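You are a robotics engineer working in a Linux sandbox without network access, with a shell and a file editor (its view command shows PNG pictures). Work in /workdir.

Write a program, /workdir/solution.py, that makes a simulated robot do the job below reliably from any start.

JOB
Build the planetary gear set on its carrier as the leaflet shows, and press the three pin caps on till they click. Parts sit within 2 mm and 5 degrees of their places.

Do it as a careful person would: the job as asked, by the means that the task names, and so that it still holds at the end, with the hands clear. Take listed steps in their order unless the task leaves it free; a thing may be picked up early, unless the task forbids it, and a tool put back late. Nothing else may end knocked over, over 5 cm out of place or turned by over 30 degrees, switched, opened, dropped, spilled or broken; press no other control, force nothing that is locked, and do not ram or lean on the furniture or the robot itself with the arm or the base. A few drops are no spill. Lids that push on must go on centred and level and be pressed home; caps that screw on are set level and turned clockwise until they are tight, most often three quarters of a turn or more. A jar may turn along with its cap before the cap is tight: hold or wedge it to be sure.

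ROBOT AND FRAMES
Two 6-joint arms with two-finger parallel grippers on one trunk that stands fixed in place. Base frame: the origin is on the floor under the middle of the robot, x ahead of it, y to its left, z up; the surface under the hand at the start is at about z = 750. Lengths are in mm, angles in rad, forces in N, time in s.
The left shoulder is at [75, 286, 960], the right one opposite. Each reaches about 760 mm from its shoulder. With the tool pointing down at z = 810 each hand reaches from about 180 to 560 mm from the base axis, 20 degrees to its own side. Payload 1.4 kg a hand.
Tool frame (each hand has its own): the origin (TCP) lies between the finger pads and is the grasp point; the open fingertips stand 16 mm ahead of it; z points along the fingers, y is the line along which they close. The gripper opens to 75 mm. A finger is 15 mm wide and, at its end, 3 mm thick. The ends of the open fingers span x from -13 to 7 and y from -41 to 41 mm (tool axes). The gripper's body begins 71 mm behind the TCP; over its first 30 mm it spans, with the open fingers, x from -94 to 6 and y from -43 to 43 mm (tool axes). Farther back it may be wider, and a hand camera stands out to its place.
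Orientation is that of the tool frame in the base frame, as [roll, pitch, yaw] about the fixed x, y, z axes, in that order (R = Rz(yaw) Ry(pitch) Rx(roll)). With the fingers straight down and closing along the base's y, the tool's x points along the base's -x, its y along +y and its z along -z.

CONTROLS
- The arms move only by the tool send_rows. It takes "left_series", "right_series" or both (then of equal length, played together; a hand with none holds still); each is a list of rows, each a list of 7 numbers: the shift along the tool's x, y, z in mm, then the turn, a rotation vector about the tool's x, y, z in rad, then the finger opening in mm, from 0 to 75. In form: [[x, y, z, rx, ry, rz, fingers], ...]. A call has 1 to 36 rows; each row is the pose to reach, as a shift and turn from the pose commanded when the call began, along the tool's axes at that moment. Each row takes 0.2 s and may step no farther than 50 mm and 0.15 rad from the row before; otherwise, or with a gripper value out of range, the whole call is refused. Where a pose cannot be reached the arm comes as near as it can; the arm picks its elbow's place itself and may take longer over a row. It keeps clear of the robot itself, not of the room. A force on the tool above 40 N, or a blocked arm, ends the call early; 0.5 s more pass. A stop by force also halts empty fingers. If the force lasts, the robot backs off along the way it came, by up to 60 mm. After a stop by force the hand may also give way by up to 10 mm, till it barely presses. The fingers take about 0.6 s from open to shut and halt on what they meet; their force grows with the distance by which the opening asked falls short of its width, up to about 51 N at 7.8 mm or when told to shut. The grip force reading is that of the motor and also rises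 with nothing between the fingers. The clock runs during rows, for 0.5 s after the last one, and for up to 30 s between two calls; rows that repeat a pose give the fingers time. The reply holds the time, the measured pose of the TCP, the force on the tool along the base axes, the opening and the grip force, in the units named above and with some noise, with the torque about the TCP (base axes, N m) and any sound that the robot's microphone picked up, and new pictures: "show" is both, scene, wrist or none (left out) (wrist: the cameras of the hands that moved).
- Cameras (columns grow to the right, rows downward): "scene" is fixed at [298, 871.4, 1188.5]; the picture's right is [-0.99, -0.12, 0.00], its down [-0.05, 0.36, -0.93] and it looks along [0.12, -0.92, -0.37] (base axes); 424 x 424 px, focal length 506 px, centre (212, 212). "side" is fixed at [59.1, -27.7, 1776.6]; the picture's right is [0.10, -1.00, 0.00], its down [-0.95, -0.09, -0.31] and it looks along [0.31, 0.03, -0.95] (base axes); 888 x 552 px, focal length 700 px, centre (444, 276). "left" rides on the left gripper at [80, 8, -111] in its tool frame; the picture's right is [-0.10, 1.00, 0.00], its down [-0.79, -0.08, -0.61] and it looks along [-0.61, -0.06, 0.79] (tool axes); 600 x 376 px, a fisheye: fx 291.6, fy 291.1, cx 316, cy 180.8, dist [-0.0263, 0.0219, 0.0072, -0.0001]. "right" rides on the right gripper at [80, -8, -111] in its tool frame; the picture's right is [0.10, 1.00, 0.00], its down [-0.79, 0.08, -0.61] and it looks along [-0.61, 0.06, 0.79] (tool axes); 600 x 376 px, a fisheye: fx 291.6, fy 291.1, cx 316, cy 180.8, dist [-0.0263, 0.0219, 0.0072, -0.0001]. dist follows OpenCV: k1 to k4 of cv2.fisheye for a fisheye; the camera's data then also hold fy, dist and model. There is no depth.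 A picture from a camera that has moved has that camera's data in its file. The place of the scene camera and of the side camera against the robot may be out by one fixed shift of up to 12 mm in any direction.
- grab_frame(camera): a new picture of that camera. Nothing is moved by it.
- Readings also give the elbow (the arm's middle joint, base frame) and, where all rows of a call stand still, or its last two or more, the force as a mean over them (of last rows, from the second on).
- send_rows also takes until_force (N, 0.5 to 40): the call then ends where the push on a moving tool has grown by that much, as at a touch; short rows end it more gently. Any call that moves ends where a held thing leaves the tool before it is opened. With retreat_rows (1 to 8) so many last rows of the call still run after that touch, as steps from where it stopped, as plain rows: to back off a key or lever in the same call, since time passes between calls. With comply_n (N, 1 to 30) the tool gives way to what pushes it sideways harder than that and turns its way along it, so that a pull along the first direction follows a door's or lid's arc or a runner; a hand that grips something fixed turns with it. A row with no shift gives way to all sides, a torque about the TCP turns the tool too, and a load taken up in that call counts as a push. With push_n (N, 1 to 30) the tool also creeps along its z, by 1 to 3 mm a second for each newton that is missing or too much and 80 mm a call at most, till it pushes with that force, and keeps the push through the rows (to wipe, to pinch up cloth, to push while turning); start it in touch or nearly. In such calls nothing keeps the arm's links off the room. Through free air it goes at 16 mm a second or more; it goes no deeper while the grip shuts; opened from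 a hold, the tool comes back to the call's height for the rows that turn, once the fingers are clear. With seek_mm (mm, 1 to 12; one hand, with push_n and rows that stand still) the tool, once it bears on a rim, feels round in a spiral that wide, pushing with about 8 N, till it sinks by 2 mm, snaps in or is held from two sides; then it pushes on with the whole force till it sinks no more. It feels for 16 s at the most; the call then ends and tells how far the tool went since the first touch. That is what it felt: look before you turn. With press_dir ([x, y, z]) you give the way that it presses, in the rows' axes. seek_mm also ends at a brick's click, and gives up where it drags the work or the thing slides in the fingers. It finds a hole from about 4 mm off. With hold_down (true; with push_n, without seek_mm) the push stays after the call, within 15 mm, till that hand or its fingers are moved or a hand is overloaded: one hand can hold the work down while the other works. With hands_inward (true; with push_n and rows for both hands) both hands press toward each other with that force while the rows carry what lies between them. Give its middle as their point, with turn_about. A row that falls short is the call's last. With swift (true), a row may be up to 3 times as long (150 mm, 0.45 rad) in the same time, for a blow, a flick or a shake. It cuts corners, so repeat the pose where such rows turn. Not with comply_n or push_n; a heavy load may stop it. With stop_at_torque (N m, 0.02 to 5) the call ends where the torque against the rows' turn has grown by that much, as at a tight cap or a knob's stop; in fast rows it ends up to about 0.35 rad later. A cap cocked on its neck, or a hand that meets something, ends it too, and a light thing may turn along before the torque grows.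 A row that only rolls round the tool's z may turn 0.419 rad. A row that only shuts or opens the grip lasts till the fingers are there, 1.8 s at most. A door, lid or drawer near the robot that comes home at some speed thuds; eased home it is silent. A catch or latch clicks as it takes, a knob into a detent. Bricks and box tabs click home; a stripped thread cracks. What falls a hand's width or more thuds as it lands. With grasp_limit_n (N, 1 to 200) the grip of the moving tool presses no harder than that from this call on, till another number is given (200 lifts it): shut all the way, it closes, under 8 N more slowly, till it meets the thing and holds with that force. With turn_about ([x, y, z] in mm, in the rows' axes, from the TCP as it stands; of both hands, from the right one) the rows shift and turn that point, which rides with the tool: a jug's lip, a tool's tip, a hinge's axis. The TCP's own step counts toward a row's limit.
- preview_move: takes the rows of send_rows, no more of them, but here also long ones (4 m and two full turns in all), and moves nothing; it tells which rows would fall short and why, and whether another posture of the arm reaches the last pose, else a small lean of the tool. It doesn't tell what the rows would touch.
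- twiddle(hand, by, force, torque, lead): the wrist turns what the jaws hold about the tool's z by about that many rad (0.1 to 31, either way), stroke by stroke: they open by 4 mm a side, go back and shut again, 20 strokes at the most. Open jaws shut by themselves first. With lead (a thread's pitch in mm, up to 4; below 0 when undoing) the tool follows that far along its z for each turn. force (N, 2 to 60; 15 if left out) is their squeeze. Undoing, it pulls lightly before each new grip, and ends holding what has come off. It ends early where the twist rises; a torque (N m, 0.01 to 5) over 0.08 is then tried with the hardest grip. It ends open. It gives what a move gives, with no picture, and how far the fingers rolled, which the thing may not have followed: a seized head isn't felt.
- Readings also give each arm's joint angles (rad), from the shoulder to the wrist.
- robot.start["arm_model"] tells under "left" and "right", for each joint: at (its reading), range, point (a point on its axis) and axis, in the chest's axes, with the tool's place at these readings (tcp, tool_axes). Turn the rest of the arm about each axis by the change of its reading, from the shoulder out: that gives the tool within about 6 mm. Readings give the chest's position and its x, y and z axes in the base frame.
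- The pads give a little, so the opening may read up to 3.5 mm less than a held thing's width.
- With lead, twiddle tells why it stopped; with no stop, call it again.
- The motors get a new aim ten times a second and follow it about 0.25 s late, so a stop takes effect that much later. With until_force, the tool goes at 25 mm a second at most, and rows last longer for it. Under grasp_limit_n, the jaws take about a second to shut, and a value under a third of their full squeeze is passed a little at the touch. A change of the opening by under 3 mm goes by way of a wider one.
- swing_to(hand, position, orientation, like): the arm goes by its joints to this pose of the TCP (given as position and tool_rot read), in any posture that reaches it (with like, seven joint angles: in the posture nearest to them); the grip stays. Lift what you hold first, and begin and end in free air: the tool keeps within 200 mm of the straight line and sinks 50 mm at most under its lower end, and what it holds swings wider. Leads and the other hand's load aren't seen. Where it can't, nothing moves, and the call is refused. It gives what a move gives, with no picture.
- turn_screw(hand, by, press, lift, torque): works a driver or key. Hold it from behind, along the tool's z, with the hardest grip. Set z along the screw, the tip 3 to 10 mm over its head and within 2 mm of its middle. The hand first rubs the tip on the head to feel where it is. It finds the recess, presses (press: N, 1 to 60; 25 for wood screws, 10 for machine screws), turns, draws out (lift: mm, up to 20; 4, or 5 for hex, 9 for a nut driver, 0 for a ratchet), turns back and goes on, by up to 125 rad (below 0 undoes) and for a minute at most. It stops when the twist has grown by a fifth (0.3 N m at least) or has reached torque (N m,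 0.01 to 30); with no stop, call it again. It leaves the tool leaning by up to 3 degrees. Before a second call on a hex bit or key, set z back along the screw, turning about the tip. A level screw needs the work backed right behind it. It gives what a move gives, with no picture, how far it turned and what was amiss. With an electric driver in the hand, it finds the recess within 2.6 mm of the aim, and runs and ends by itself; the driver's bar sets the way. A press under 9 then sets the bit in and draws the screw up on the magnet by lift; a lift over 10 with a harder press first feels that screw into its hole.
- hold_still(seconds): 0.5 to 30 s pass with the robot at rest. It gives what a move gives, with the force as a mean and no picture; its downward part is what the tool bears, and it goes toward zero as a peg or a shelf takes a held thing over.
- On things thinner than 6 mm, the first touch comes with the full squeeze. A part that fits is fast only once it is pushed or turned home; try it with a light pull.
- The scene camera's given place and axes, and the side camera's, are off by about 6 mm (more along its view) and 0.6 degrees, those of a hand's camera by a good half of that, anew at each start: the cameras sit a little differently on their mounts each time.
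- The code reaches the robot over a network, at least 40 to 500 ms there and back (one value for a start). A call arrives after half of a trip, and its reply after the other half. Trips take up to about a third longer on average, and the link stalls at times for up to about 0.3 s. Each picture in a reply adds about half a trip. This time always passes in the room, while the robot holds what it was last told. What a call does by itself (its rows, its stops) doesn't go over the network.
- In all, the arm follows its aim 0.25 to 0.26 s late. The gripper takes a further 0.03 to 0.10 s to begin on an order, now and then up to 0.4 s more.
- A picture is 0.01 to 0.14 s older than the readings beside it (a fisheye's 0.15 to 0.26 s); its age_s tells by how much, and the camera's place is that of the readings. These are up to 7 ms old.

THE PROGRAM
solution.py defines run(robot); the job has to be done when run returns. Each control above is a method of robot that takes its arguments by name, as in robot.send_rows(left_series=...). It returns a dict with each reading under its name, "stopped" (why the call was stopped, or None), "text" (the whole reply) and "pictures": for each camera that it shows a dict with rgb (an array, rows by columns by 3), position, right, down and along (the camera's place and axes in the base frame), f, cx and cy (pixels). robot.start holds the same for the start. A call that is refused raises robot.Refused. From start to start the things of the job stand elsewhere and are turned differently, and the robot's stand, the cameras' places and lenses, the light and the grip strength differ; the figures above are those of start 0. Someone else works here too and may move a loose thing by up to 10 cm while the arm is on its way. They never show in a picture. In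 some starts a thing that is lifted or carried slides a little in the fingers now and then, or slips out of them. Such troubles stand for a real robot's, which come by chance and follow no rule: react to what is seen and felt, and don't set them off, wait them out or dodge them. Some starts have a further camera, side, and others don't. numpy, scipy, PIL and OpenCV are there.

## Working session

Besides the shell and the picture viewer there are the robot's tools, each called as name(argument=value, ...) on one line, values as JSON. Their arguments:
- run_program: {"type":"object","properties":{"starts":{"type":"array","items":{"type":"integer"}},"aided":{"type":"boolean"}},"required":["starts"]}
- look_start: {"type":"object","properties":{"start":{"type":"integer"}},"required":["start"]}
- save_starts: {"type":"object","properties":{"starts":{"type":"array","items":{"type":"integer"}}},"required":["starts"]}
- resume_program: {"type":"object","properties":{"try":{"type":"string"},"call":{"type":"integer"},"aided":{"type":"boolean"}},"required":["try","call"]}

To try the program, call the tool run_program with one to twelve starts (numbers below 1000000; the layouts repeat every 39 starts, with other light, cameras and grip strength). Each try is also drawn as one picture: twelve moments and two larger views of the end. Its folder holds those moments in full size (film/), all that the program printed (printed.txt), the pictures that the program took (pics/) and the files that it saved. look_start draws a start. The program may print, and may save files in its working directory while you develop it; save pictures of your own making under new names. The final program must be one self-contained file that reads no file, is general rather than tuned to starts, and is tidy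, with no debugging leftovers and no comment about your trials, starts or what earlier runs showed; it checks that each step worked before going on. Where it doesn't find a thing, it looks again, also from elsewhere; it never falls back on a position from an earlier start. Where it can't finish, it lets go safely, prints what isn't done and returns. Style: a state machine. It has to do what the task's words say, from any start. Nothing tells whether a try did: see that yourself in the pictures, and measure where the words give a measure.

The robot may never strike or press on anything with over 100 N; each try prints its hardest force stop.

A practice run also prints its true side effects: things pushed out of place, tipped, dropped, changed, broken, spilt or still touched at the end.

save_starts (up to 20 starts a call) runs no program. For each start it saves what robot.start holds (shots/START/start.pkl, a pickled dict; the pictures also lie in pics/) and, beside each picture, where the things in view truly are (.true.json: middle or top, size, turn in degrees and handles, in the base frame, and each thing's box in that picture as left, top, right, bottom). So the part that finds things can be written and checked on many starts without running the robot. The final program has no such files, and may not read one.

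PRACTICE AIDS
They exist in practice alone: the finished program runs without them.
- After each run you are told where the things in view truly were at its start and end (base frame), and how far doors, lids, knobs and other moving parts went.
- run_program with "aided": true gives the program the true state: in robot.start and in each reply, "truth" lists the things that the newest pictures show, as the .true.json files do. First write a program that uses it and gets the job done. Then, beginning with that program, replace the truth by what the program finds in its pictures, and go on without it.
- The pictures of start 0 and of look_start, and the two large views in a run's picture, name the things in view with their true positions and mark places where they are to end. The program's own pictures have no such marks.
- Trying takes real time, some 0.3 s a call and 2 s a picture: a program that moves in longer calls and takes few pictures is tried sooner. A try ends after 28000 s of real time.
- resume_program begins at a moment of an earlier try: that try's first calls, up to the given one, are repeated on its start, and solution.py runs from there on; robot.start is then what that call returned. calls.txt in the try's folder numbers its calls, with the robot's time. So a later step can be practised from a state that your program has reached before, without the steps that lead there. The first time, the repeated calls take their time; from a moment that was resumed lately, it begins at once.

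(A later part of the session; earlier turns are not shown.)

```bash
cd /workdir; cat src/30_view.py
```

```text
# ---------------------------------------------------------------- pictures

FINE = (2.5, 2, 1.5, 1.5)
COARSE = (12, 10, 8, 6, 4, *FINE)


def sample(image, pixels):
    flat = np.asarray(pixels, np.float32).reshape(-1, 2)
    padded = np.pad(flat, ((0, -len(flat) % 512 + 512), (0, 0))).reshape(-1, 512, 2)
    values = cv2.remap(image, padded, None, cv2.INTER_LINEAR)
    return values.reshape(-1, *image.shape[2:])[:len(flat)].reshape(np.shape(pixels)[:-1] + image.shape[2:])


def past_stand(points, eye):
    """Which points eye sees past the front edge of the robot's stand."""
    share = np.minimum(1, (STAND_TOP - points[..., 2]) / (eye[2] - points[..., 2]))
    return points[..., 0] + share * (eye[0] - points[..., 0]) > STAND_FRONT


class View:
    """A hand camera's picture, with the best estimate of where the tool was."""

    def __init__(self, picture, tool, mount, opening):
        self.lens, self.tool, self.mount, self.opening = picture, tool, mount, opening
        self.rgb = picture["rgb"].astype(np.float32)
        self.clear = self._clear_pixels()

    @property
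    def camera(self):
        return self.tool @ self.mount

    @property
    def eye(self):
        return self.camera[:3, 3]

    def project(self, points):
        local, lens = carry(inverse(self.camera), points), self.lens
        off_axis = length(local[..., :2]) + 1e-9
        angle = np.arctan2(off_axis, local[..., 2])
        bent = angle * np.polyval([*lens["dist"][::-1], 1], angle ** 2)
        return local[..., :2] * (bent / off_axis)[..., None] * [lens["f"], lens["fy"]] + [lens["cx"], lens["cy"]]

    def _clear_pixels(self):
        """1 where the picture shows the room rather than the gripper or the lens's rim."""
        clear = np.zeros(self.rgb.shape[:2], np.uint8)
        cv2.circle(clear, (int(self.lens["cx"]), int(self.lens["cy"])), 292, 1, -1)
        clear[:2], clear[:, :2], clear[:, -2:], clear[262:] = 0, 0, 0, 0
        for side in (-1, 1):
            corners = self.project(carry(self.tool, finger_points(FINGER, self.opening, side)))
            for piece in (corners[:7], corners[4:]):
                cv2.fillConvexPoly(clear, cv2.convexHull(np.round(piece).astype(np.int32)), 0)
        return cv2.erode(clear, np.ones((5, 5), np.uint8)).astype(np.float32)

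    def shows(self, points):
        return (sample(self.clear, self.project(points)) > 0.99) & past_stand(points, self.eye)

    def cues(self):
        """Per pixel: how unlike the green mat, how bright (log) and how orange it is."""
        smooth = cv2.GaussianBlur(self.rgb, (0, 0), 0.9)
        red, green, blue = np.moveaxis(smooth, 2, 0)
        mat = (self.clear > 0) & (green > 1.08 * np.maximum(red, blue) + 1)
        if mat.sum() > 500:
            smooth = smooth * np.float32([40, 58, 45] / np.median(smooth[mat], 0))
        red, green, blue = np.moveaxis(smooth, 2, 0)
        light = smooth.mean(2) + 8
        foreign = np.clip(1.15 - (green - np.maximum(red, blue)) / light / 0.2, 0, 1)
        orange = np.clip((np.minimum(red, 1.5 * green) - blue) / (light + 12) / 0.45, 0, 1) * (red > 0.95 * green)
        return np.dstack([foreign, np.log(light / 56), orange, np.ones_like(light)]) * self.clear[..., None]

    def contrast(self, pixels, normals, outwards, offsets):
        """The strength of the edge across each normal, at these offsets along it (half a pixel apart)."""
        offsets = np.r_[offsets[0] - 1, offsets[0] - 0.5, offsets, offsets[-1] + 0.5, offsets[-1] + 1]
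        line = pixels[:, None] + offsets[:, None] * normals[:, None]
        along = normals[:, None, ::-1] * [1, -1]
        profile = sum(sample(self.rgb, line + k * along) for k in (-0.8, 0, 0.8)) / 3
        slope = profile[:, 4:] + profile[:, 3:-1] - profile[:, 1:-3] - profile[:, :-4]
        strength = length(slope) * (slope.sum(2) * outwards[:, None] >= 0)
        return strength / (profile.mean((1, 2))[:, None] + 40)


@dataclass
class Fit:
    pose: np.ndarray
    support: float          # share of the edge points in view that lie on an edge of the picture
    seen: float             # share of the edge points that are in view

    def good(self, support=0.5, seen=0.3):
        return self.support >= support and self.seen >= seen


def trace_edges(view, edges, solids, pose, blockers=()):
    """The points of the edges that the view should show, in the part's frame."""
    eye = carry(inverse(pose), view.eye)
    traced = [edge.trace(eye) for edge in edges]
    points, normals, tangents = (np.vstack(column) for column in zip(*traced))
    outwards = np.concatenate([np.full(len(t[0]), edge.outwards) for edge, t in zip(edges, traced)])
    shown = view.shows(carry(pose, points))
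    for owner, bodies in ((pose, solids), *blockers):
        relative = inverse(owner) @ pose
        for solid in bodies:
            shown &= ~solid.hides(carry(relative, points), carry(relative, eye))
    return points[shown], normals[shown], tangents[shown], outwards[shown], shown.mean()


def edge_pixels(view, pose, points, normals, tangents):
    pixels = view.project(carry(pose, points))
    across = unit(view.project(carry(pose, points + 0.1 * tangents)) - pixels)[:, ::-1] * [1, -1]
    out = view.project(carry(pose, points + 0.1 * normals)) - pixels
    return pixels, across * np.where((across * out).sum(1) < 0, -1, 1)[:, None]


def pixel_slopes(view, pose, points, across):
    """How far the points move across their edges with a change of the pose."""
    world = carry(pose, points)
    moves = view.project(world[:, None] + 0.01 * np.eye(3)) - view.project(world)[:, None]
    return np.einsum("nip,np,nij->nj", moves * 100, across, lever(world - pose[:3, 3]))


def align(view, trace, pose, spread, reach, widths=FINE):
    """Fit traced edges to the picture, starting from a pose that is right to within spread.

    A search of all shifts of up to reach pixels comes first, then rounds of robust least
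    squares, in which each point looks for its edge within these widths.
    """
    change, stiffness, fresh = np.zeros(6), np.diag(1 / np.square(spread)), True
    for width in (reach, *widths):
        current = nudged(pose, change)
        points, normals, tangents, outwards, seen = trace(current)
        if len(points) < 6:
            return Fit(pose, 0.0, seen)
        pixels, across = edge_pixels(view, current, points, normals, tangents)
        offsets = np.arange(-2 * np.ceil(width) - 1, 2 * np.ceil(width) + 2) / 2
        strength = view.contrast(pixels, across, outwards, offsets)
        index = np.arange(len(points))
        if fresh:
            fresh = False
            shifts = np.stack(np.meshgrid(offsets[1::2], offsets[1::2]), -1).reshape(-1, 2)
            shifts = shifts[length(shifts) <= reach]
            votes = np.sqrt(strength)[index, np.round(2 * (shifts @ across.T - offsets[0])).astype(int)].mean(1)
            miss = across @ shifts[np.argmax(votes * (1 - 0.1 * (length(shifts) / reach) ** 2))]
            weight = np.ones(len(points))
        else:
            peak = 1 + np.argmax((strength * np.exp(-0.5 * (offsets / width) ** 2))[:, 1:-1], 1)
            before, best, after = (strength[index, peak + k] for k in (-1, 0, 1))
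            miss = offsets[peak] + np.clip((after - before) / (4 * (2 * best - before - after) + 1e-6), -0.5, 0.5)
            found = (best >= np.maximum(before, after)) & (best > 0.2)
            weight = found * np.minimum(1, best / 0.6) / (1 + (3 * miss / width) ** 2)
        slopes = pixel_slopes(view, current, points, across)
        weighted = slopes.T * weight * min(4, 120 / len(points))
        change = change + np.linalg.solve(weighted @ slopes + stiffness, weighted @ miss - stiffness @ change)
    return Fit(nudged(pose, change), float(np.mean(found & (np.abs(miss) < 0.8))), seen)


def fit_shape(view, shape, pose, spread, reach, blockers=(), widths=FINE):
    return align(view, lambda at: trace_edges(view, shape.edges, shape.solids, at, blockers), pose, spread, reach, widths)


def fit_fingers(view):
    """Where the fingers really are, as a pose of the tool."""
    lines = [np.linspace(*finger_points([a, b], view.opening, side), count)
             for side in (-1, 1) for a, b, count in FINGER_OUTLINE]
    tangents = np.vstack([np.gradient(line, axis=0) for line in lines])
    traced = np.vstack(lines), tangents, unit(tangents), np.zeros(len(tangents)), 1.0
    starts = [shifted(view.tool, depth * view.camera[:3, 2]) for depth in range(-15, 16, 3)]
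    fits = [align(view, lambda at: traced, start, spread_of(5, 5, 0.05 * DEG, 0.05 * DEG), 14) for start in starts]
    return max(fits, key=lambda fit: fit.support)


def spread_of(shift, height, tilt, yaw):
    return np.array([shift, shift, height, tilt, tilt, yaw])


class TopView:
    """A view's cues as maps of level planes, one cell to a square millimetre."""
    FOREIGN, LIGHT, ORANGE = range(3)

    def __init__(self, view, middle, half_width):
        self.view, self.cues, self.planes = view, view.cues(), {}
        steps = np.arange(4 * (half_width // 2) + 1.0) - half_width
        self.cells = np.stack(np.meshgrid(middle[0] + steps, middle[1] + steps, indexing="ij"), -1)
        self.steep = length(self.cells - view.eye[:2]) < 1.5 * (view.eye[2] - TABLE)

    def would_show(self, part):
        rim = carry(part.pose, polar(part.kind.radius + 8, np.arange(8) * np.pi / 4, [[0], [part.kind.height]]))
        return bool(self.view.shows(rim).all() and length(part.place - self.view.eye[:2]) < 1.1 * (self.view.eye[2] - TABLE))

    def plane(self, height):
        if height not in self.planes:
            points = np.dstack([self.cells, np.full(self.steep.shape, TABLE + height)])
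            coarse = self.view.project(points[::4, ::4]).astype(np.float32)
            cues = cv2.remap(self.cues, sample(coarse, (self.cells - self.cells[0, 0])[..., ::-1] / 4), None, cv2.INTER_LINEAR)
            self.planes[height] = cues * past_stand(points, self.view.eye)[..., None]
        return self.planes[height]

    def mean(self, cue, height, inner, outer, share=0.75):
        """A cue's mean over a ring round each cell; NaN where too little of the ring is in view."""
        steps = np.arange(-np.ceil(outer), np.ceil(outer) + 1)
        distance = np.hypot(steps[:, None], steps)
        ring = np.float32((distance >= inner) & (distance <= outer))
        total, shown = cv2.split(cv2.filter2D(self.plane(height)[..., [cue, 3]].copy(), -1, ring / ring.sum(),
                                              borderType=cv2.BORDER_CONSTANT))
        return np.where(shown > share, total / np.maximum(shown, share), np.nan)

    def stripes(self):
        """Per cell, a complex number with the strength of the stripes around it and twice their direction."""
        slope_x, slope_y = np.gradient(self.plane(14)[..., self.LIGHT])
        squares = (slope_y - 1j * slope_x) ** 2
        return cv2.GaussianBlur(np.dstack([squares.real, squares.imag]), (0, 0), 2.5) @ [1, 1j]

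    def likeness(self, kind):
        """Per cell, the tests that a part of this kind standing there passes with values above 0."""
        def body(*ring):
            return (self.mean(self.FOREIGN, *ring) - 0.65) / 0.3

        def mat(*ring):
            return (0.55 - self.mean(self.FOREIGN, *ring, share=0.4)) / 0.4

        def light(*ring):
            return self.mean(self.LIGHT, *ring)

        def orange(*ring):
            return self.mean(self.ORANGE, *ring)

        def steel(*ring):
            return np.minimum((light(*ring) - 0.3) / 0.3, (0.4 - orange(*ring)) / 0.2)

        if kind is CARRIER:
            return body(30, 45, 55), mat(0, 84, 92), light(30, 45, 55) - light(30, 61, 65) - 0.1, orange(8, 62, 72) * 20 - 0.3
        if kind is RING:
            return steel(19, 51, 56), mat(10, 5, 30), mat(10, 68, 74), light(19, 51, 56) - light(19, 38, 45)
        if kind is SPIDER:
            arms = self.mean(self.FOREIGN, 4, 24, 38)
            return steel(16, 13, 16), light(16, 13, 16) - light(16, 0, 9) - 0.3, mat(2, 48, 54), 1 - abs(arms - 0.45) / 0.25
        if kind is SUN:
            return body(20, 0, 17), body(3, 0, 17), body(46, 0, 10), mat(10, 28, 33), (-0.2 - light(20, 0, 17)) / 0.5
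        if kind is PLANET:
            return steel(20, 9, 12.5), body(3, 9, 12.5), mat(10, 24, 28), light(20, 9, 12.5) - light(20, 0, 6) - 0.3
        if kind is WASHER:
            return (orange(2, 0, 12) - 0.25) / 0.5, (0.2 - orange(2, 15, 19)) / 0.2, mat(2, 17, 24)
        if kind is BEARING:
            return steel(20, 5.5, 7.5), body(10, 0, 6), mat(10, 14, 18), light(20, 5.5, 7.5) - light(20, 0, 3.5) - 0.2
        if kind is FALLEN:
            return steel(12, 0, 5), (body(8, 0, 7) - 0.8) * 3, (mat(8, 17, 22) - 0.95) * 3, np.abs(self.stripes()) * 100 - 0.5
        hole = np.maximum(*(light(z, 5.5, 7.5) - light(z, 0, 3.5) for z in (11, 17)))
        return (body(10, 0, 6), body(2, 0, 6), mat(5, 12, 15), (0.3 - hole) / 0.2, (1.1 - light(11, 0, 6)) / 0.5,
                (0.15 - orange(10, 0, 6)) / 0.1)

    def candidates(self, kind):
        """The likeliest poses of a kind, each with the margin of its weakest test."""
        tests = np.minimum(np.nan_to_num(self.likeness(kind), nan=-1), 1.5)
        score = np.where((tests.min(0) > 0) & self.steep, tests.min(0) + tests.mean(0), 0)
        for _ in range(kind.count + 3):
            cell = np.unravel_index(score.argmax(), score.shape)
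            if score[cell] <= 0:
                return
            yaw = np.angle(self.stripes()[cell]) / 2 if kind is FALLEN else 0.0
            yield upright([*self.cells[cell], rest_height(kind)], yaw), tests.min(0)[cell]
            score[length(self.cells - self.cells[cell]) < kind.radius + 6] = 0


def rest_height(kind):
    return TABLE + DISC_HEIGHT * (kind is CARRIER)


def locate(view, kind, pose, reach):
    """Fit a part near the given upright pose, finding the turn of arms or pins as well."""
    spread = spread_of(8, length(pose[:3, 3] - view.eye) / 100, 0.7 * DEG, 4 * DEG)
    if kind is CARRIER:
        spread = spread_of(15, 15, 4 * DEG, 4 * DEG)
        pose = fit_shape(view, replace(kind, edges=kind.edges[:1], solids=()), pose, spread, reach, widths=COARSE).pose
    elif kind is SPIDER:
        pose = fit_shape(view, replace(kind, edges=kind.edges[:2], solids=()), pose, spread, reach).pose
    else:
        return fit_shape(view, kind, pose, spread, reach)
    return fit_shape(view, kind, best_turn(view, kind, pose, 60), spread, 2)


def locate_washer(view, orange, pose, reach):
    """Fit a washer, which may lie aslant, starting from the outline of its patch of colour."""
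    sight = view.eye - pose[:3, 3]
    axes = np.linalg.svd(sight[None])[2][1:]
    pixels = view.project(pose[:3, 3] + (np.dstack(np.mgrid[-80:81, -80:81])[..., ::-1] / 4) @ axes)
    outline = max(cv2.findContours(np.uint8(sample(orange, pixels) > 0.6), cv2.RETR_EXTERNAL, cv2.CHAIN_APPROX_NONE)[0],
                  key=len, default=[])
    flat = fit_shape(view, WASHER, pose, spread_of(8, length(sight) / 50, 8 * DEG, DEG), reach)
    if flat.support > 0.65 or len(outline) < 100:
        return flat
    middle, (narrow, wide), angle = cv2.fitEllipse(outline)
    local = (outline[:, 0] - middle) @ spin(angle * DEG * UP)[:2, :2]
    miss = (1 - 1 / length(local / [narrow / 2, wide / 2])) * length(local) / 4
    centre = pose[:3, 3] + (np.array(middle) - 80) / 4 @ axes
    if not 90 < wide < 112 or narrow > 0.8 * wide or not view.shows(centre + polar(15, np.arange(8) * np.pi / 4)[:, :2] @ axes).all():
        return flat
    slant = np.arccos(np.clip((narrow - 8) / (wide - 4), 0, 1))
    axis = unit(sight) * np.cos(slant) + polar(np.sin(slant), angle * DEG)[:2] @ axes
    axis = max(axis, 2 * (axis @ unit(sight)) * unit(sight) - axis, key=lambda axis: axis[2])
    return Fit(frame(spin(turn_from_upright(axis)), centre - axis), float(np.mean(np.abs(miss) < 0.5)), 1.0)


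def best_turn(view, shape, pose, degrees, blockers=()):
    """The pose turned about its axis, by so many degrees at most, to where the edges are strongest."""
    turns = [pose @ upright([0, 0, 0], yaw) for yaw in np.arange(-degrees, degrees + 1, 1.5) * DEG]
    return max(turns, key=lambda turned: edge_strength(view, shape, turned, blockers))


def edge_strength(view, shape, pose, blockers):
    points, normals, tangents, outwards, _ = trace_edges(view, shape.edges, shape.solids, pose, blockers)
    if not len(points):
        return 0.0
    pixels, across = edge_pixels(view, pose, points, normals, tangents)
    return np.sqrt(view.contrast(pixels, across, outwards, np.array([-0.5, 0, 0.5])).max(1)).mean()


def covers(shape, pose, point, eye):
    """Whether a part takes up the spot of the picture where a point is seen."""
    beyond = point + (point - eye) * (point[2] - TABLE + 3) / (eye[2] - point[2])
    beyond, eye = carry(inverse(pose), [beyond, eye])
    return any(solid.hides(beyond[None], eye)[0] for solid in shape.solids)


def detect(top, kinds, known=()):
    """The parts on the table that a top view shows, as (kind, fit) pairs; known are (shape, pose) pairs."""
    found, taken, view, eye = [], list(known), top.view, top.view.eye
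    for kind in kinds:
        for pose, margin in top.candidates(kind):
            if any(covers(*other, pose[:3, 3] + 0.7 * kind.height * UP, eye) for other in taken):
                continue
            reach = np.ceil(1 + 1500 / length(pose[:3, 3] - eye))
            fit = locate_washer(view, top.cues[..., top.ORANGE], pose, reach) if kind is WASHER else locate(view, kind, pose, reach)
            if kind in (CAP, FALLEN):       # partly lost in their own shadows, these show better as blots than by their edges
                fit.support = (fit.support + min(margin, 1)) / 2 - 0.05
            if fit.good(0.45 if len(kind.edges) > 2 or kind is PLANET else 0.55, 0.5):
                found.append((kind, fit))
                taken.append((kind, fit.pose))
    return found
```

```bash
cd /workdir; cat src/40_world.py src/55_scout.py
```

```text
# ---------------------------------------------------------------- map and calibration

@dataclass(eq=False)
class Part:
    kind: Kind
    pose: np.ndarray
    belief: float = 0.0     # rises with each sighting, falls when its place is seen empty
    present: bool = True
    trusted: bool = False   # whether the calibration may rest on it
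    handed: bool = False    # whether it has been set down on its way
    shape: Kind = None      # its kind's, together with what has been built onto it
    normals: list = field(default_factory=list)     # pairs of axes that look alike from where it was seen

    def __post_init__(self):
        self.shape = self.kind

    def build_on(self, step):
        self.shape = replace(self.shape, edges=self.shape.edges + tuple(e.moved(step.seat) for e in step.kind.edges),
                             solids=self.shape.solids + tuple(s.moved(step.seat) for s in step.kind.solids))

    @property
    def place(self):
        return self.pose[:2, 3]

    @property
    def slant(self):
        """The turn out of the level that agrees best with the last sightings."""
        pairs = np.array(self.normals[-4:] or [(UP, UP)])
        options = pairs.reshape(-1, 3)
        misses = length(options[:, None, None] - pairs).min(2).sum(1) + 0.15 * length(options - UP)
        return turn_from_upright(options[misses.argmin()])

    @property
    def aslant(self):
        return length(self.slant) > 15 * DEG

    @property
    def perched(self):
        """Whether it lies on or against something."""
        return self.aslant or self.pose[2, 3] > TABLE + 4


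@dataclass(eq=False)
class Shot:
    """One picture's lines of sight to points of parts."""
    hand: str
    reading: np.ndarray
    effects: np.ndarray     # of the arm's errors on the tool's pose
    drift: np.ndarray = field(default_factory=lambda: np.zeros(6))
    sights: list = field(default_factory=list)


class Mat:
    """Where the table has been seen bare. Anything else is taken to be the higher the wider it is."""
    CELL = 2.0
    CORNER = np.array([120.0, -560.0])
    CELLS = np.dstack([CORNER + CELL * np.dstack(np.mgrid[:340, :560]), np.full((340, 560), TABLE)])

    def __init__(self):
        self.bare = self.weight = self.room = self.depth = np.zeros(self.CELLS.shape[:2], np.float32)

    def note(self, view, cues):
        """Average a view in; near and new ones count the most."""
        foreign, _, _, clear = cv2.split(cv2.remap(cues, view.project(self.CELLS).astype(np.float32), None, cv2.INTER_LINEAR))
        distance = length(self.CELLS - view.eye)
        shown = (clear > 0.99) & past_stand(self.CELLS, view.eye) & (distance < min(380.0, 2 * (view.eye[2] - TABLE)))
        weight = shown * (250 / distance) ** 4
        share = weight / (self.weight + weight + 1e-9)
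        self.bare = np.float32(self.bare + share * ((foreign < 0.42) - self.bare))
        self.weight = np.minimum(self.weight + weight, 3.0)

    def vacate(self, part):
        self.bare = np.maximum(self.bare, length(self.CELLS[..., :2] - part.place) < part.kind.radius + 3)

    def refresh(self, parts):
        """Work out the distances to and into what is neither bare mat nor one of these parts."""
        known = np.uint8(self.bare > 0.3)
        for part in parts:
            row, column = np.round((part.place - self.CORNER) / self.CELL).astype(int)
            cv2.circle(known, (int(column), int(row)), int((part.kind.radius + 5) / self.CELL), 1, -1)
        known = cv2.morphologyEx(known, cv2.MORPH_CLOSE, np.ones((3, 3), np.uint8))
        self.room, self.depth = (self.CELL * cv2.distanceTransform(mask, cv2.DIST_L2, 3) for mask in (known, 1 - known))

    def skyline(self, parts):
        """How high things reach near each cell; any of the loose parts might have been moved there."""
        self.refresh(parts)
        heights = np.maximum(self.height_of(self.depth), max([20] + [p.kind.height for p in parts if p.kind is not CARRIER]))
        for part in parts:
            top = part.pose[2, 3] - TABLE + max(solid.top for solid in part.shape.solids)
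            heights = np.maximum(heights, top * (length(self.CELLS[..., :2] - part.place) < part.kind.radius + 5))
        return cv2.dilate(np.float32(TABLE + heights), cv2.getStructuringElement(cv2.MORPH_ELLIPSE, (19, 19)))

    @staticmethod
    def height_of(depth):
        return 12 + 1.4 * np.minimum(depth, 60)

    def at(self, layer, points):
        return sample(layer, (points[..., 1::-1] - self.CORNER[::-1]) / self.CELL)

    def clearance(self, points):
        above = points[:, 2] - TABLE - self.height_of(self.at(self.depth, points))
        return np.maximum(self.at(self.room, points) + 3 - self.at(self.depth, points), above).min()


class World:
    """The parts' places and the arms' errors, adjusted together to agree with all pictures.

    An arm's errors are offsets of its joints, its base and its tool. What these leave
    unexplained in a picture (play, sag) is that picture's drift.
    """
    ERROR_SPREAD = np.r_[np.array([1.5, 1.5, 1.5, 2, 2, 3]) * DEG,
                         spread_of(2, 2, 0.3 * DEG, 0.1 * DEG), spread_of(1.5, 1.5, 0.4 * DEG, 0.4 * DEG)]
    DRIFT_SPREAD = spread_of(1.4, 1.3, 0.35 * DEG, 0.2 * DEG)
    SIGHT_SPREAD = 0.0016

    def __init__(self):
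        self.errors = {hand: np.zeros(len(self.ERROR_SPREAD)) for hand in HANDS}
        self.mounts, self.parts, self.shots, self.mat = {}, [], [], Mat()
        self.sought = [kind for kind in LOOSE if kind is not FALLEN]
        self.failures = []      # places and headings at which the hand has failed in this step

    def standing(self):
        return [part for part in self.parts if part.present]

    def of_kind(self, *kinds):
        return sorted((part for part in self.standing() if part.kind in kinds), key=lambda part: -part.belief)

    def obstacles(self, part):
        return [other for other in self.standing() if other is not part and other.belief > 1]

    def tool_pose(self, shot):
        return nudged(shot.reading, shot.effects @ self.errors[shot.hand] + shot.drift)

    def add_sight(self, shot, view, part, pose):
        """Note that the shot shows the part at this pose."""
        if part.kind is CARRIER:
            points = np.vstack([polar(58, np.arange(6) * np.pi / 3), PINS + PIN_TOP * UP])
        else:
            points = np.array([part.kind.height * UP])
        if part.kind is SPIDER or part.kind is CARRIER:
            turn = yaw_of(part.pose) - yaw_of(pose)
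            pose = pose @ upright([0, 0, 0], turn - wrapped(turn, 2 * np.pi / 3))
        if part.kind is FALLEN:
            part.pose = upright(part.pose[:3, 3], yaw_of(pose))
        if part.kind is WASHER:
            sight, axis = unit(view.eye - pose[:3, 3]), pose[:3, 2]
            part.normals.append((axis, 2 * (axis @ sight) * sight - axis))
        rays = unit(carry(inverse(view.camera) @ pose, points))
        shot.sights += [(part, point, ray) for point, ray in zip(points, rays)]

    def turn(self, part, angle):
        """Note that a part has been turned; earlier sightings stay with the points that they were of."""
        part.pose = part.pose @ upright([0, 0, 0], angle)
        for shot in self.shots:
            shot.sights = [(owner, point @ spin(angle * UP) if owner is part else point, ray) for owner, point, ray in shot.sights]

    def adjust(self, rounds=2):
        """Least squares over all shots, with each shot's drift eliminated on the way."""
        parts = [part for part in self.parts if part.trusted]
        shots = [shot for shot in self.shots if any(part.trusted for part, _, _ in shot.sights)]
        size = len(self.ERROR_SPREAD)
        spread = np.concatenate([self.ERROR_SPREAD] * 2 + [[100, 100, 6 if p.kind is WASHER else 0.01, 1] for p in parts])
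        rests = [rest_height(p.kind) + p.aslant * p.kind.radius * np.sin(length(p.slant)) for p in parts]
        for _ in range(rounds):
            normal = np.diag(spread ** -2.0)
            offsets = [[0, 0, part.pose[2, 3] - rest, 0] for part, rest in zip(parts, rests)]
            pull = -normal @ np.concatenate([self.errors[hand] for hand in HANDS] + offsets)
            drifts = []
            for shot in shots:
                miss, by_drift, by_rest = self._misses(shot, parts, len(spread))
                inner = np.linalg.inv(by_drift.T @ by_drift + np.diag(self.DRIFT_SPREAD ** -2.0))
                link, own = by_drift.T @ by_rest, -by_drift.T @ miss - shot.drift / self.DRIFT_SPREAD ** 2
                normal += by_rest.T @ by_rest - link.T @ inner @ link
                pull += -by_rest.T @ miss - link.T @ inner @ own
                drifts.append((inner @ own, inner @ link))
            step = np.linalg.solve(normal, pull)
            for shot, (own, link) in zip(shots, drifts):
                shot.drift = shot.drift + own - link @ step
            for index, hand in enumerate(HANDS):
                self.errors[hand] = self.errors[hand] + step[index * size:(index + 1) * size]
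            for part, (x, y, z, yaw) in zip(parts, step[2 * size:].reshape(-1, 4)):
                part.pose = nudged(part.pose, np.array([x, y, z, 0, 0, yaw]))

    def _misses(self, shot, parts, unknowns):
        """By how much the shot's lines of sight miss their points, and the slopes of that."""
        tool, size = self.tool_pose(shot), len(self.ERROR_SPREAD)
        camera = tool @ self.mounts[shot.hand]
        owners, points, rays = zip(*(sight for sight in shot.sights if sight[0].trusted))
        origins = np.array([part.pose[:3, 3] for part in owners])
        points = np.array([carry(part.pose, point) for part, point in zip(owners, points)])
        rays, offsets = np.array(rays) @ camera[:3, :3].T, points - camera[:3, 3]
        across = (np.eye(3) - rays[:, :, None] * rays[:, None]) / (length(offsets) * self.SIGHT_SPREAD)[:, None, None]
        miss = np.einsum("nij,nj->ni", across, offsets)
        if shot.drift.any():
            trust = 1 / np.sqrt(1 + (length(miss) / 3) ** 2)
            across, miss = across * trust[:, None, None], miss * trust[:, None]
        by_drift = -(across @ lever(points - tool[:3, 3])).reshape(-1, 6)
        by_rest = np.zeros((len(by_drift), unknowns))
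        first = HANDS.index(shot.hand) * size
        by_rest[:, first:first + size] = by_drift @ shot.effects
        for row, (part, slopes) in enumerate(zip(owners, across @ lever(points - origins))):
            first = 2 * size + 4 * parts.index(part)
            by_rest[3 * row:3 * row + 3, first:first + 4] = slopes[:, [0, 1, 2, 5]]
        return miss.ravel(), by_drift, by_rest


# ---------------------------------------------------------------- looking around

WORKPLACE = np.array([420.0, 65.0, TABLE + DISC_HEIGHT])      # where the hands first look for the carrier
CALIBRATION_VIEWS = ((330, 0, 0), (260, 0, 0), (240, 50, 0), (240, -50, 0), (250, 20, 30), (250, -20, 25),
                     (300, 30, 0), (300, -30, 0), (300, 0, 20))                   # distance, askew, least lean
SURVEY_ROWS = ((150, 0), (255, 0), (350, 8), (395, 25))       # the camera's x and the hand's lean
SURVEY_LINES = {"left": (60, 240, 420), "right": (0, -160, -330)}
TRACKING = spread_of(4, 3, 1 * DEG, 1.5 * DEG)                # how far off the carrier may appear


def viewpoint(arm, eye, heading, lean):
    axes = tool_axes(heading, lean)
    return frame(axes, eye - axes @ arm.world.mounts[arm.hand][:3, 3])


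def vantage(arm, target, distance, askew=0.0, least_lean=0, floor=SAFE_HEIGHT):
    """The reachable tool pose with a view of a point that is most like the one asked for, or None."""
    out = target - arm.chain.base
    for turn, lean in product((0, 40, -40, 80, -80), least_lean + np.r_[0:56:5, -10, -20]):
        heading, slant = np.arctan2(out[1], out[0]) + askew + turn * DEG, (lean + 23) * DEG
        pose = viewpoint(arm, target - distance * polar(np.sin(slant), heading, -np.cos(slant)), heading, lean * DEG)
        pose = raised(pose, max(0.0, floor - pose[2, 3], under_stand(shifted(pose, [-20, 0, -20]))))
        if past_stand(target - [18, 0, 0], carry(pose, arm.given_mount[:3, 3])) and arm.reaches(pose, 0.08):
            return pose
    return None


def top_view(view):
    """The top view of the piece of table that a view shows best."""
    height = view.eye[2] - TABLE
    ahead = unit(view.camera[:2, 2])
    return TopView(view, view.eye[:2] + 0.65 * height * ahead, int(min(0.95 * height, 240)))


def track_carrier(view, carrier, kind, pose):
    """Fit the carrier, behind a part at this pose; it may have been turned a little on its stand."""
    shape, spread, blockers = carrier.shape, TRACKING, [(pose, kind.solids)]
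    fit = fit_shape(view, shape, carrier.pose, spread, 8, blockers)
    if kind is CAP:
        shape, spread = shape.core, spread_of(3, 1, 0.3 * DEG, 2 * DEG)
        fit = fit_shape(view, shape, fit.pose, spread, 6, blockers)
    pose = best_turn(view, shape, fit.pose, 12, blockers)
    if abs(wrapped(yaw_of(pose) - yaw_of(fit.pose))) > 1 * DEG:
        turned = fit_shape(view, shape, pose, spread, 2, blockers)
        if turned.support > max(0.4, fit.support + 0.1):
            return turned
    return fit


def take_bearings(arm, view, carrier, kind, pose):
    """Tell the hand's place from how a view shows the carrier. Returns the carrier's fit."""
    fit = track_carrier(view, carrier, kind, pose)
    note("carrier", change_to(fit.pose, carrier.pose)[:3], change_to(fit.pose, carrier.pose)[3:] / DEG, "%.2f %.2f" % (fit.support, fit.seen))
    angle = wrapped(yaw_of(fit.pose) - yaw_of(carrier.pose))
    if abs(angle) > 1.5 * DEG and fit.good(0.4, 0.1):
        say("carrier turned %.1f" % (angle / DEG))
        arm.world.turn(carrier, angle)
    if fit.good(0.3, 0.1):
        arm.drift = arm.drift + change_to(carrier.pose @ inverse(fit.pose) @ view.tool, view.tool)
    return fit


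def learn_from(arm, view, shot):
    """Adjust map and calibration to a new shot, and take its drift as the arm's."""
    world = arm.world
    world.shots.append(shot)
    world.adjust()
    if any(part.trusted for part, _, _ in shot.sights):
        arm.drift = shot.drift
    view.tool = arm.pose


def observe(arm):
    """Take a picture and bring the map up to date with it. Returns the parts that it shows."""
    world = arm.world
    view, shot = arm.look()
    top, carrier, shown = top_view(view), world.of_kind(CARRIER)[0], {}
    fit = fit_shape(view, carrier.shape, carrier.pose, TRACKING, 8)
    items = []  # dev
    if fit.good(0.5, 0.3):
        world.add_sight(shot, view, carrier, fit.pose)
        items.append((carrier.shape, fit.pose, "%.2f" % fit.support))  # dev
    for kind, fit in detect(top, world.sought, [(carrier.shape, carrier.pose)]):
        if length(fit.pose[:2, 3] - carrier.place) < 80:
            continue
        items.append((kind, fit.pose, "%s %.2f" % (kind.name[:3], fit.support)))  # dev
        sight = fit.pose[:3, 3] - view.eye
        part = next((p for p in world.of_kind(kind) if p not in shown and
                     length(np.cross(unit(sight), p.pose[:3, 3] - view.eye)) < 5 + 0.035 * length(sight)), None)
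        if part is None:
            part = Part(kind, upright([*fit.pose[:2, 3], TABLE], yaw_of(fit.pose)))
            world.parts.append(part)
        else:
            part.trusted = True
        world.add_sight(shot, view, part, fit.pose)
        shown[part] = min(1.0, (fit.support - 0.42) / 0.22)
    keep("observe", view, *items)
    for part in world.standing():
        weight = min(2.0, (280 / length(part.pose[:3, 3] - view.eye)) ** 2)
        if part in shown:
            part.belief = min(part.belief + weight * shown[part], 4.0)
        elif part is not carrier and top.would_show(part):
            part.belief -= 0.6 * weight
            part.present = part.belief > 0
    learn_from(arm, view, shot)
    world.mat.note(view, top.cues)
    return shown


def calibrate_camera(arm, views):
    """Set the camera's place on the hand by where its pictures show the open fingers."""
    lens = dict(views[0].lens, rgb=np.mean([view.rgb for view in views], 0))
    fit = fit_fingers(View(lens, np.eye(4), arm.given_mount, views[0].opening))
    note("mount", arm.hand, fit.pose[:3, 3], fit.support)
    if fit.support > 0.45:
        views[-1].mount = arm.world.mounts[arm.hand] = inverse(fit.pose) @ arm.given_mount


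def calibrate_arm(arm, carrier):
    """View the carrier from several sides, finding it first if need be. Returns it."""
    world, views, sightings = arm.world, [], 0
    arm.order = FULL_OPEN
    for index, (distance, askew, lean) in enumerate(CALIBRATION_VIEWS):
        target = carrier.pose[:3, 3] if carrier else WORKPLACE + polar(70.0 * (index > 0), 2.4 * index)
        pose = vantage(arm, target, distance if sightings else 330, askew * DEG, lean, SAFE_HEIGHT + 20)
        if pose is None or sightings == 6:
            continue
        arm.travel(pose, SAFE_HEIGHT + 20)
        view, shot = arm.look()
        views.append(view)
        calibrate_camera(arm, views)
        found = detect(TopView(view, target[:2], 130 if sightings else 200), [CARRIER])
        note("calib", arm.hand, index, [(f.pose[:3, 3], f.support) for _, f in found])
        keep("calib", view, *[(CARRIER, f.pose, "%.2f" % f.support) for _, f in found])
        for _, fit in found[:1]:
            if carrier is None:
                carrier = Part(CARRIER, upright([*fit.pose[:2, 3], rest_height(CARRIER)], yaw_of(fit.pose)), 9, trusted=True)
                world.parts.append(carrier)
            world.add_sight(shot, view, carrier, fit.pose)
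            learn_from(arm, view, shot)
            sightings += 1
    if sightings < 2:
        raise Setback("the carrier is not in sight")
    return carrier


def survey_side(arm, round_=0):
    """Observe the arm's half of the table; each round looks from other places."""
    shift = polar(45.0 * (round_ > 0), 2.4 * round_, -12.0 * round_)
    arm.order = FULL_OPEN
    for line, y in enumerate(SURVEY_LINES[arm.hand]):
        for x, lean in SURVEY_ROWS[::1 if line % 2 else -1]:
            pose = viewpoint(arm, shift + [x, y, 1000], 0, lean * DEG)
            if arm.reaches(pose, 0.05):
                arm.travel(pose, SAFE_HEIGHT)
                observe(arm)
```

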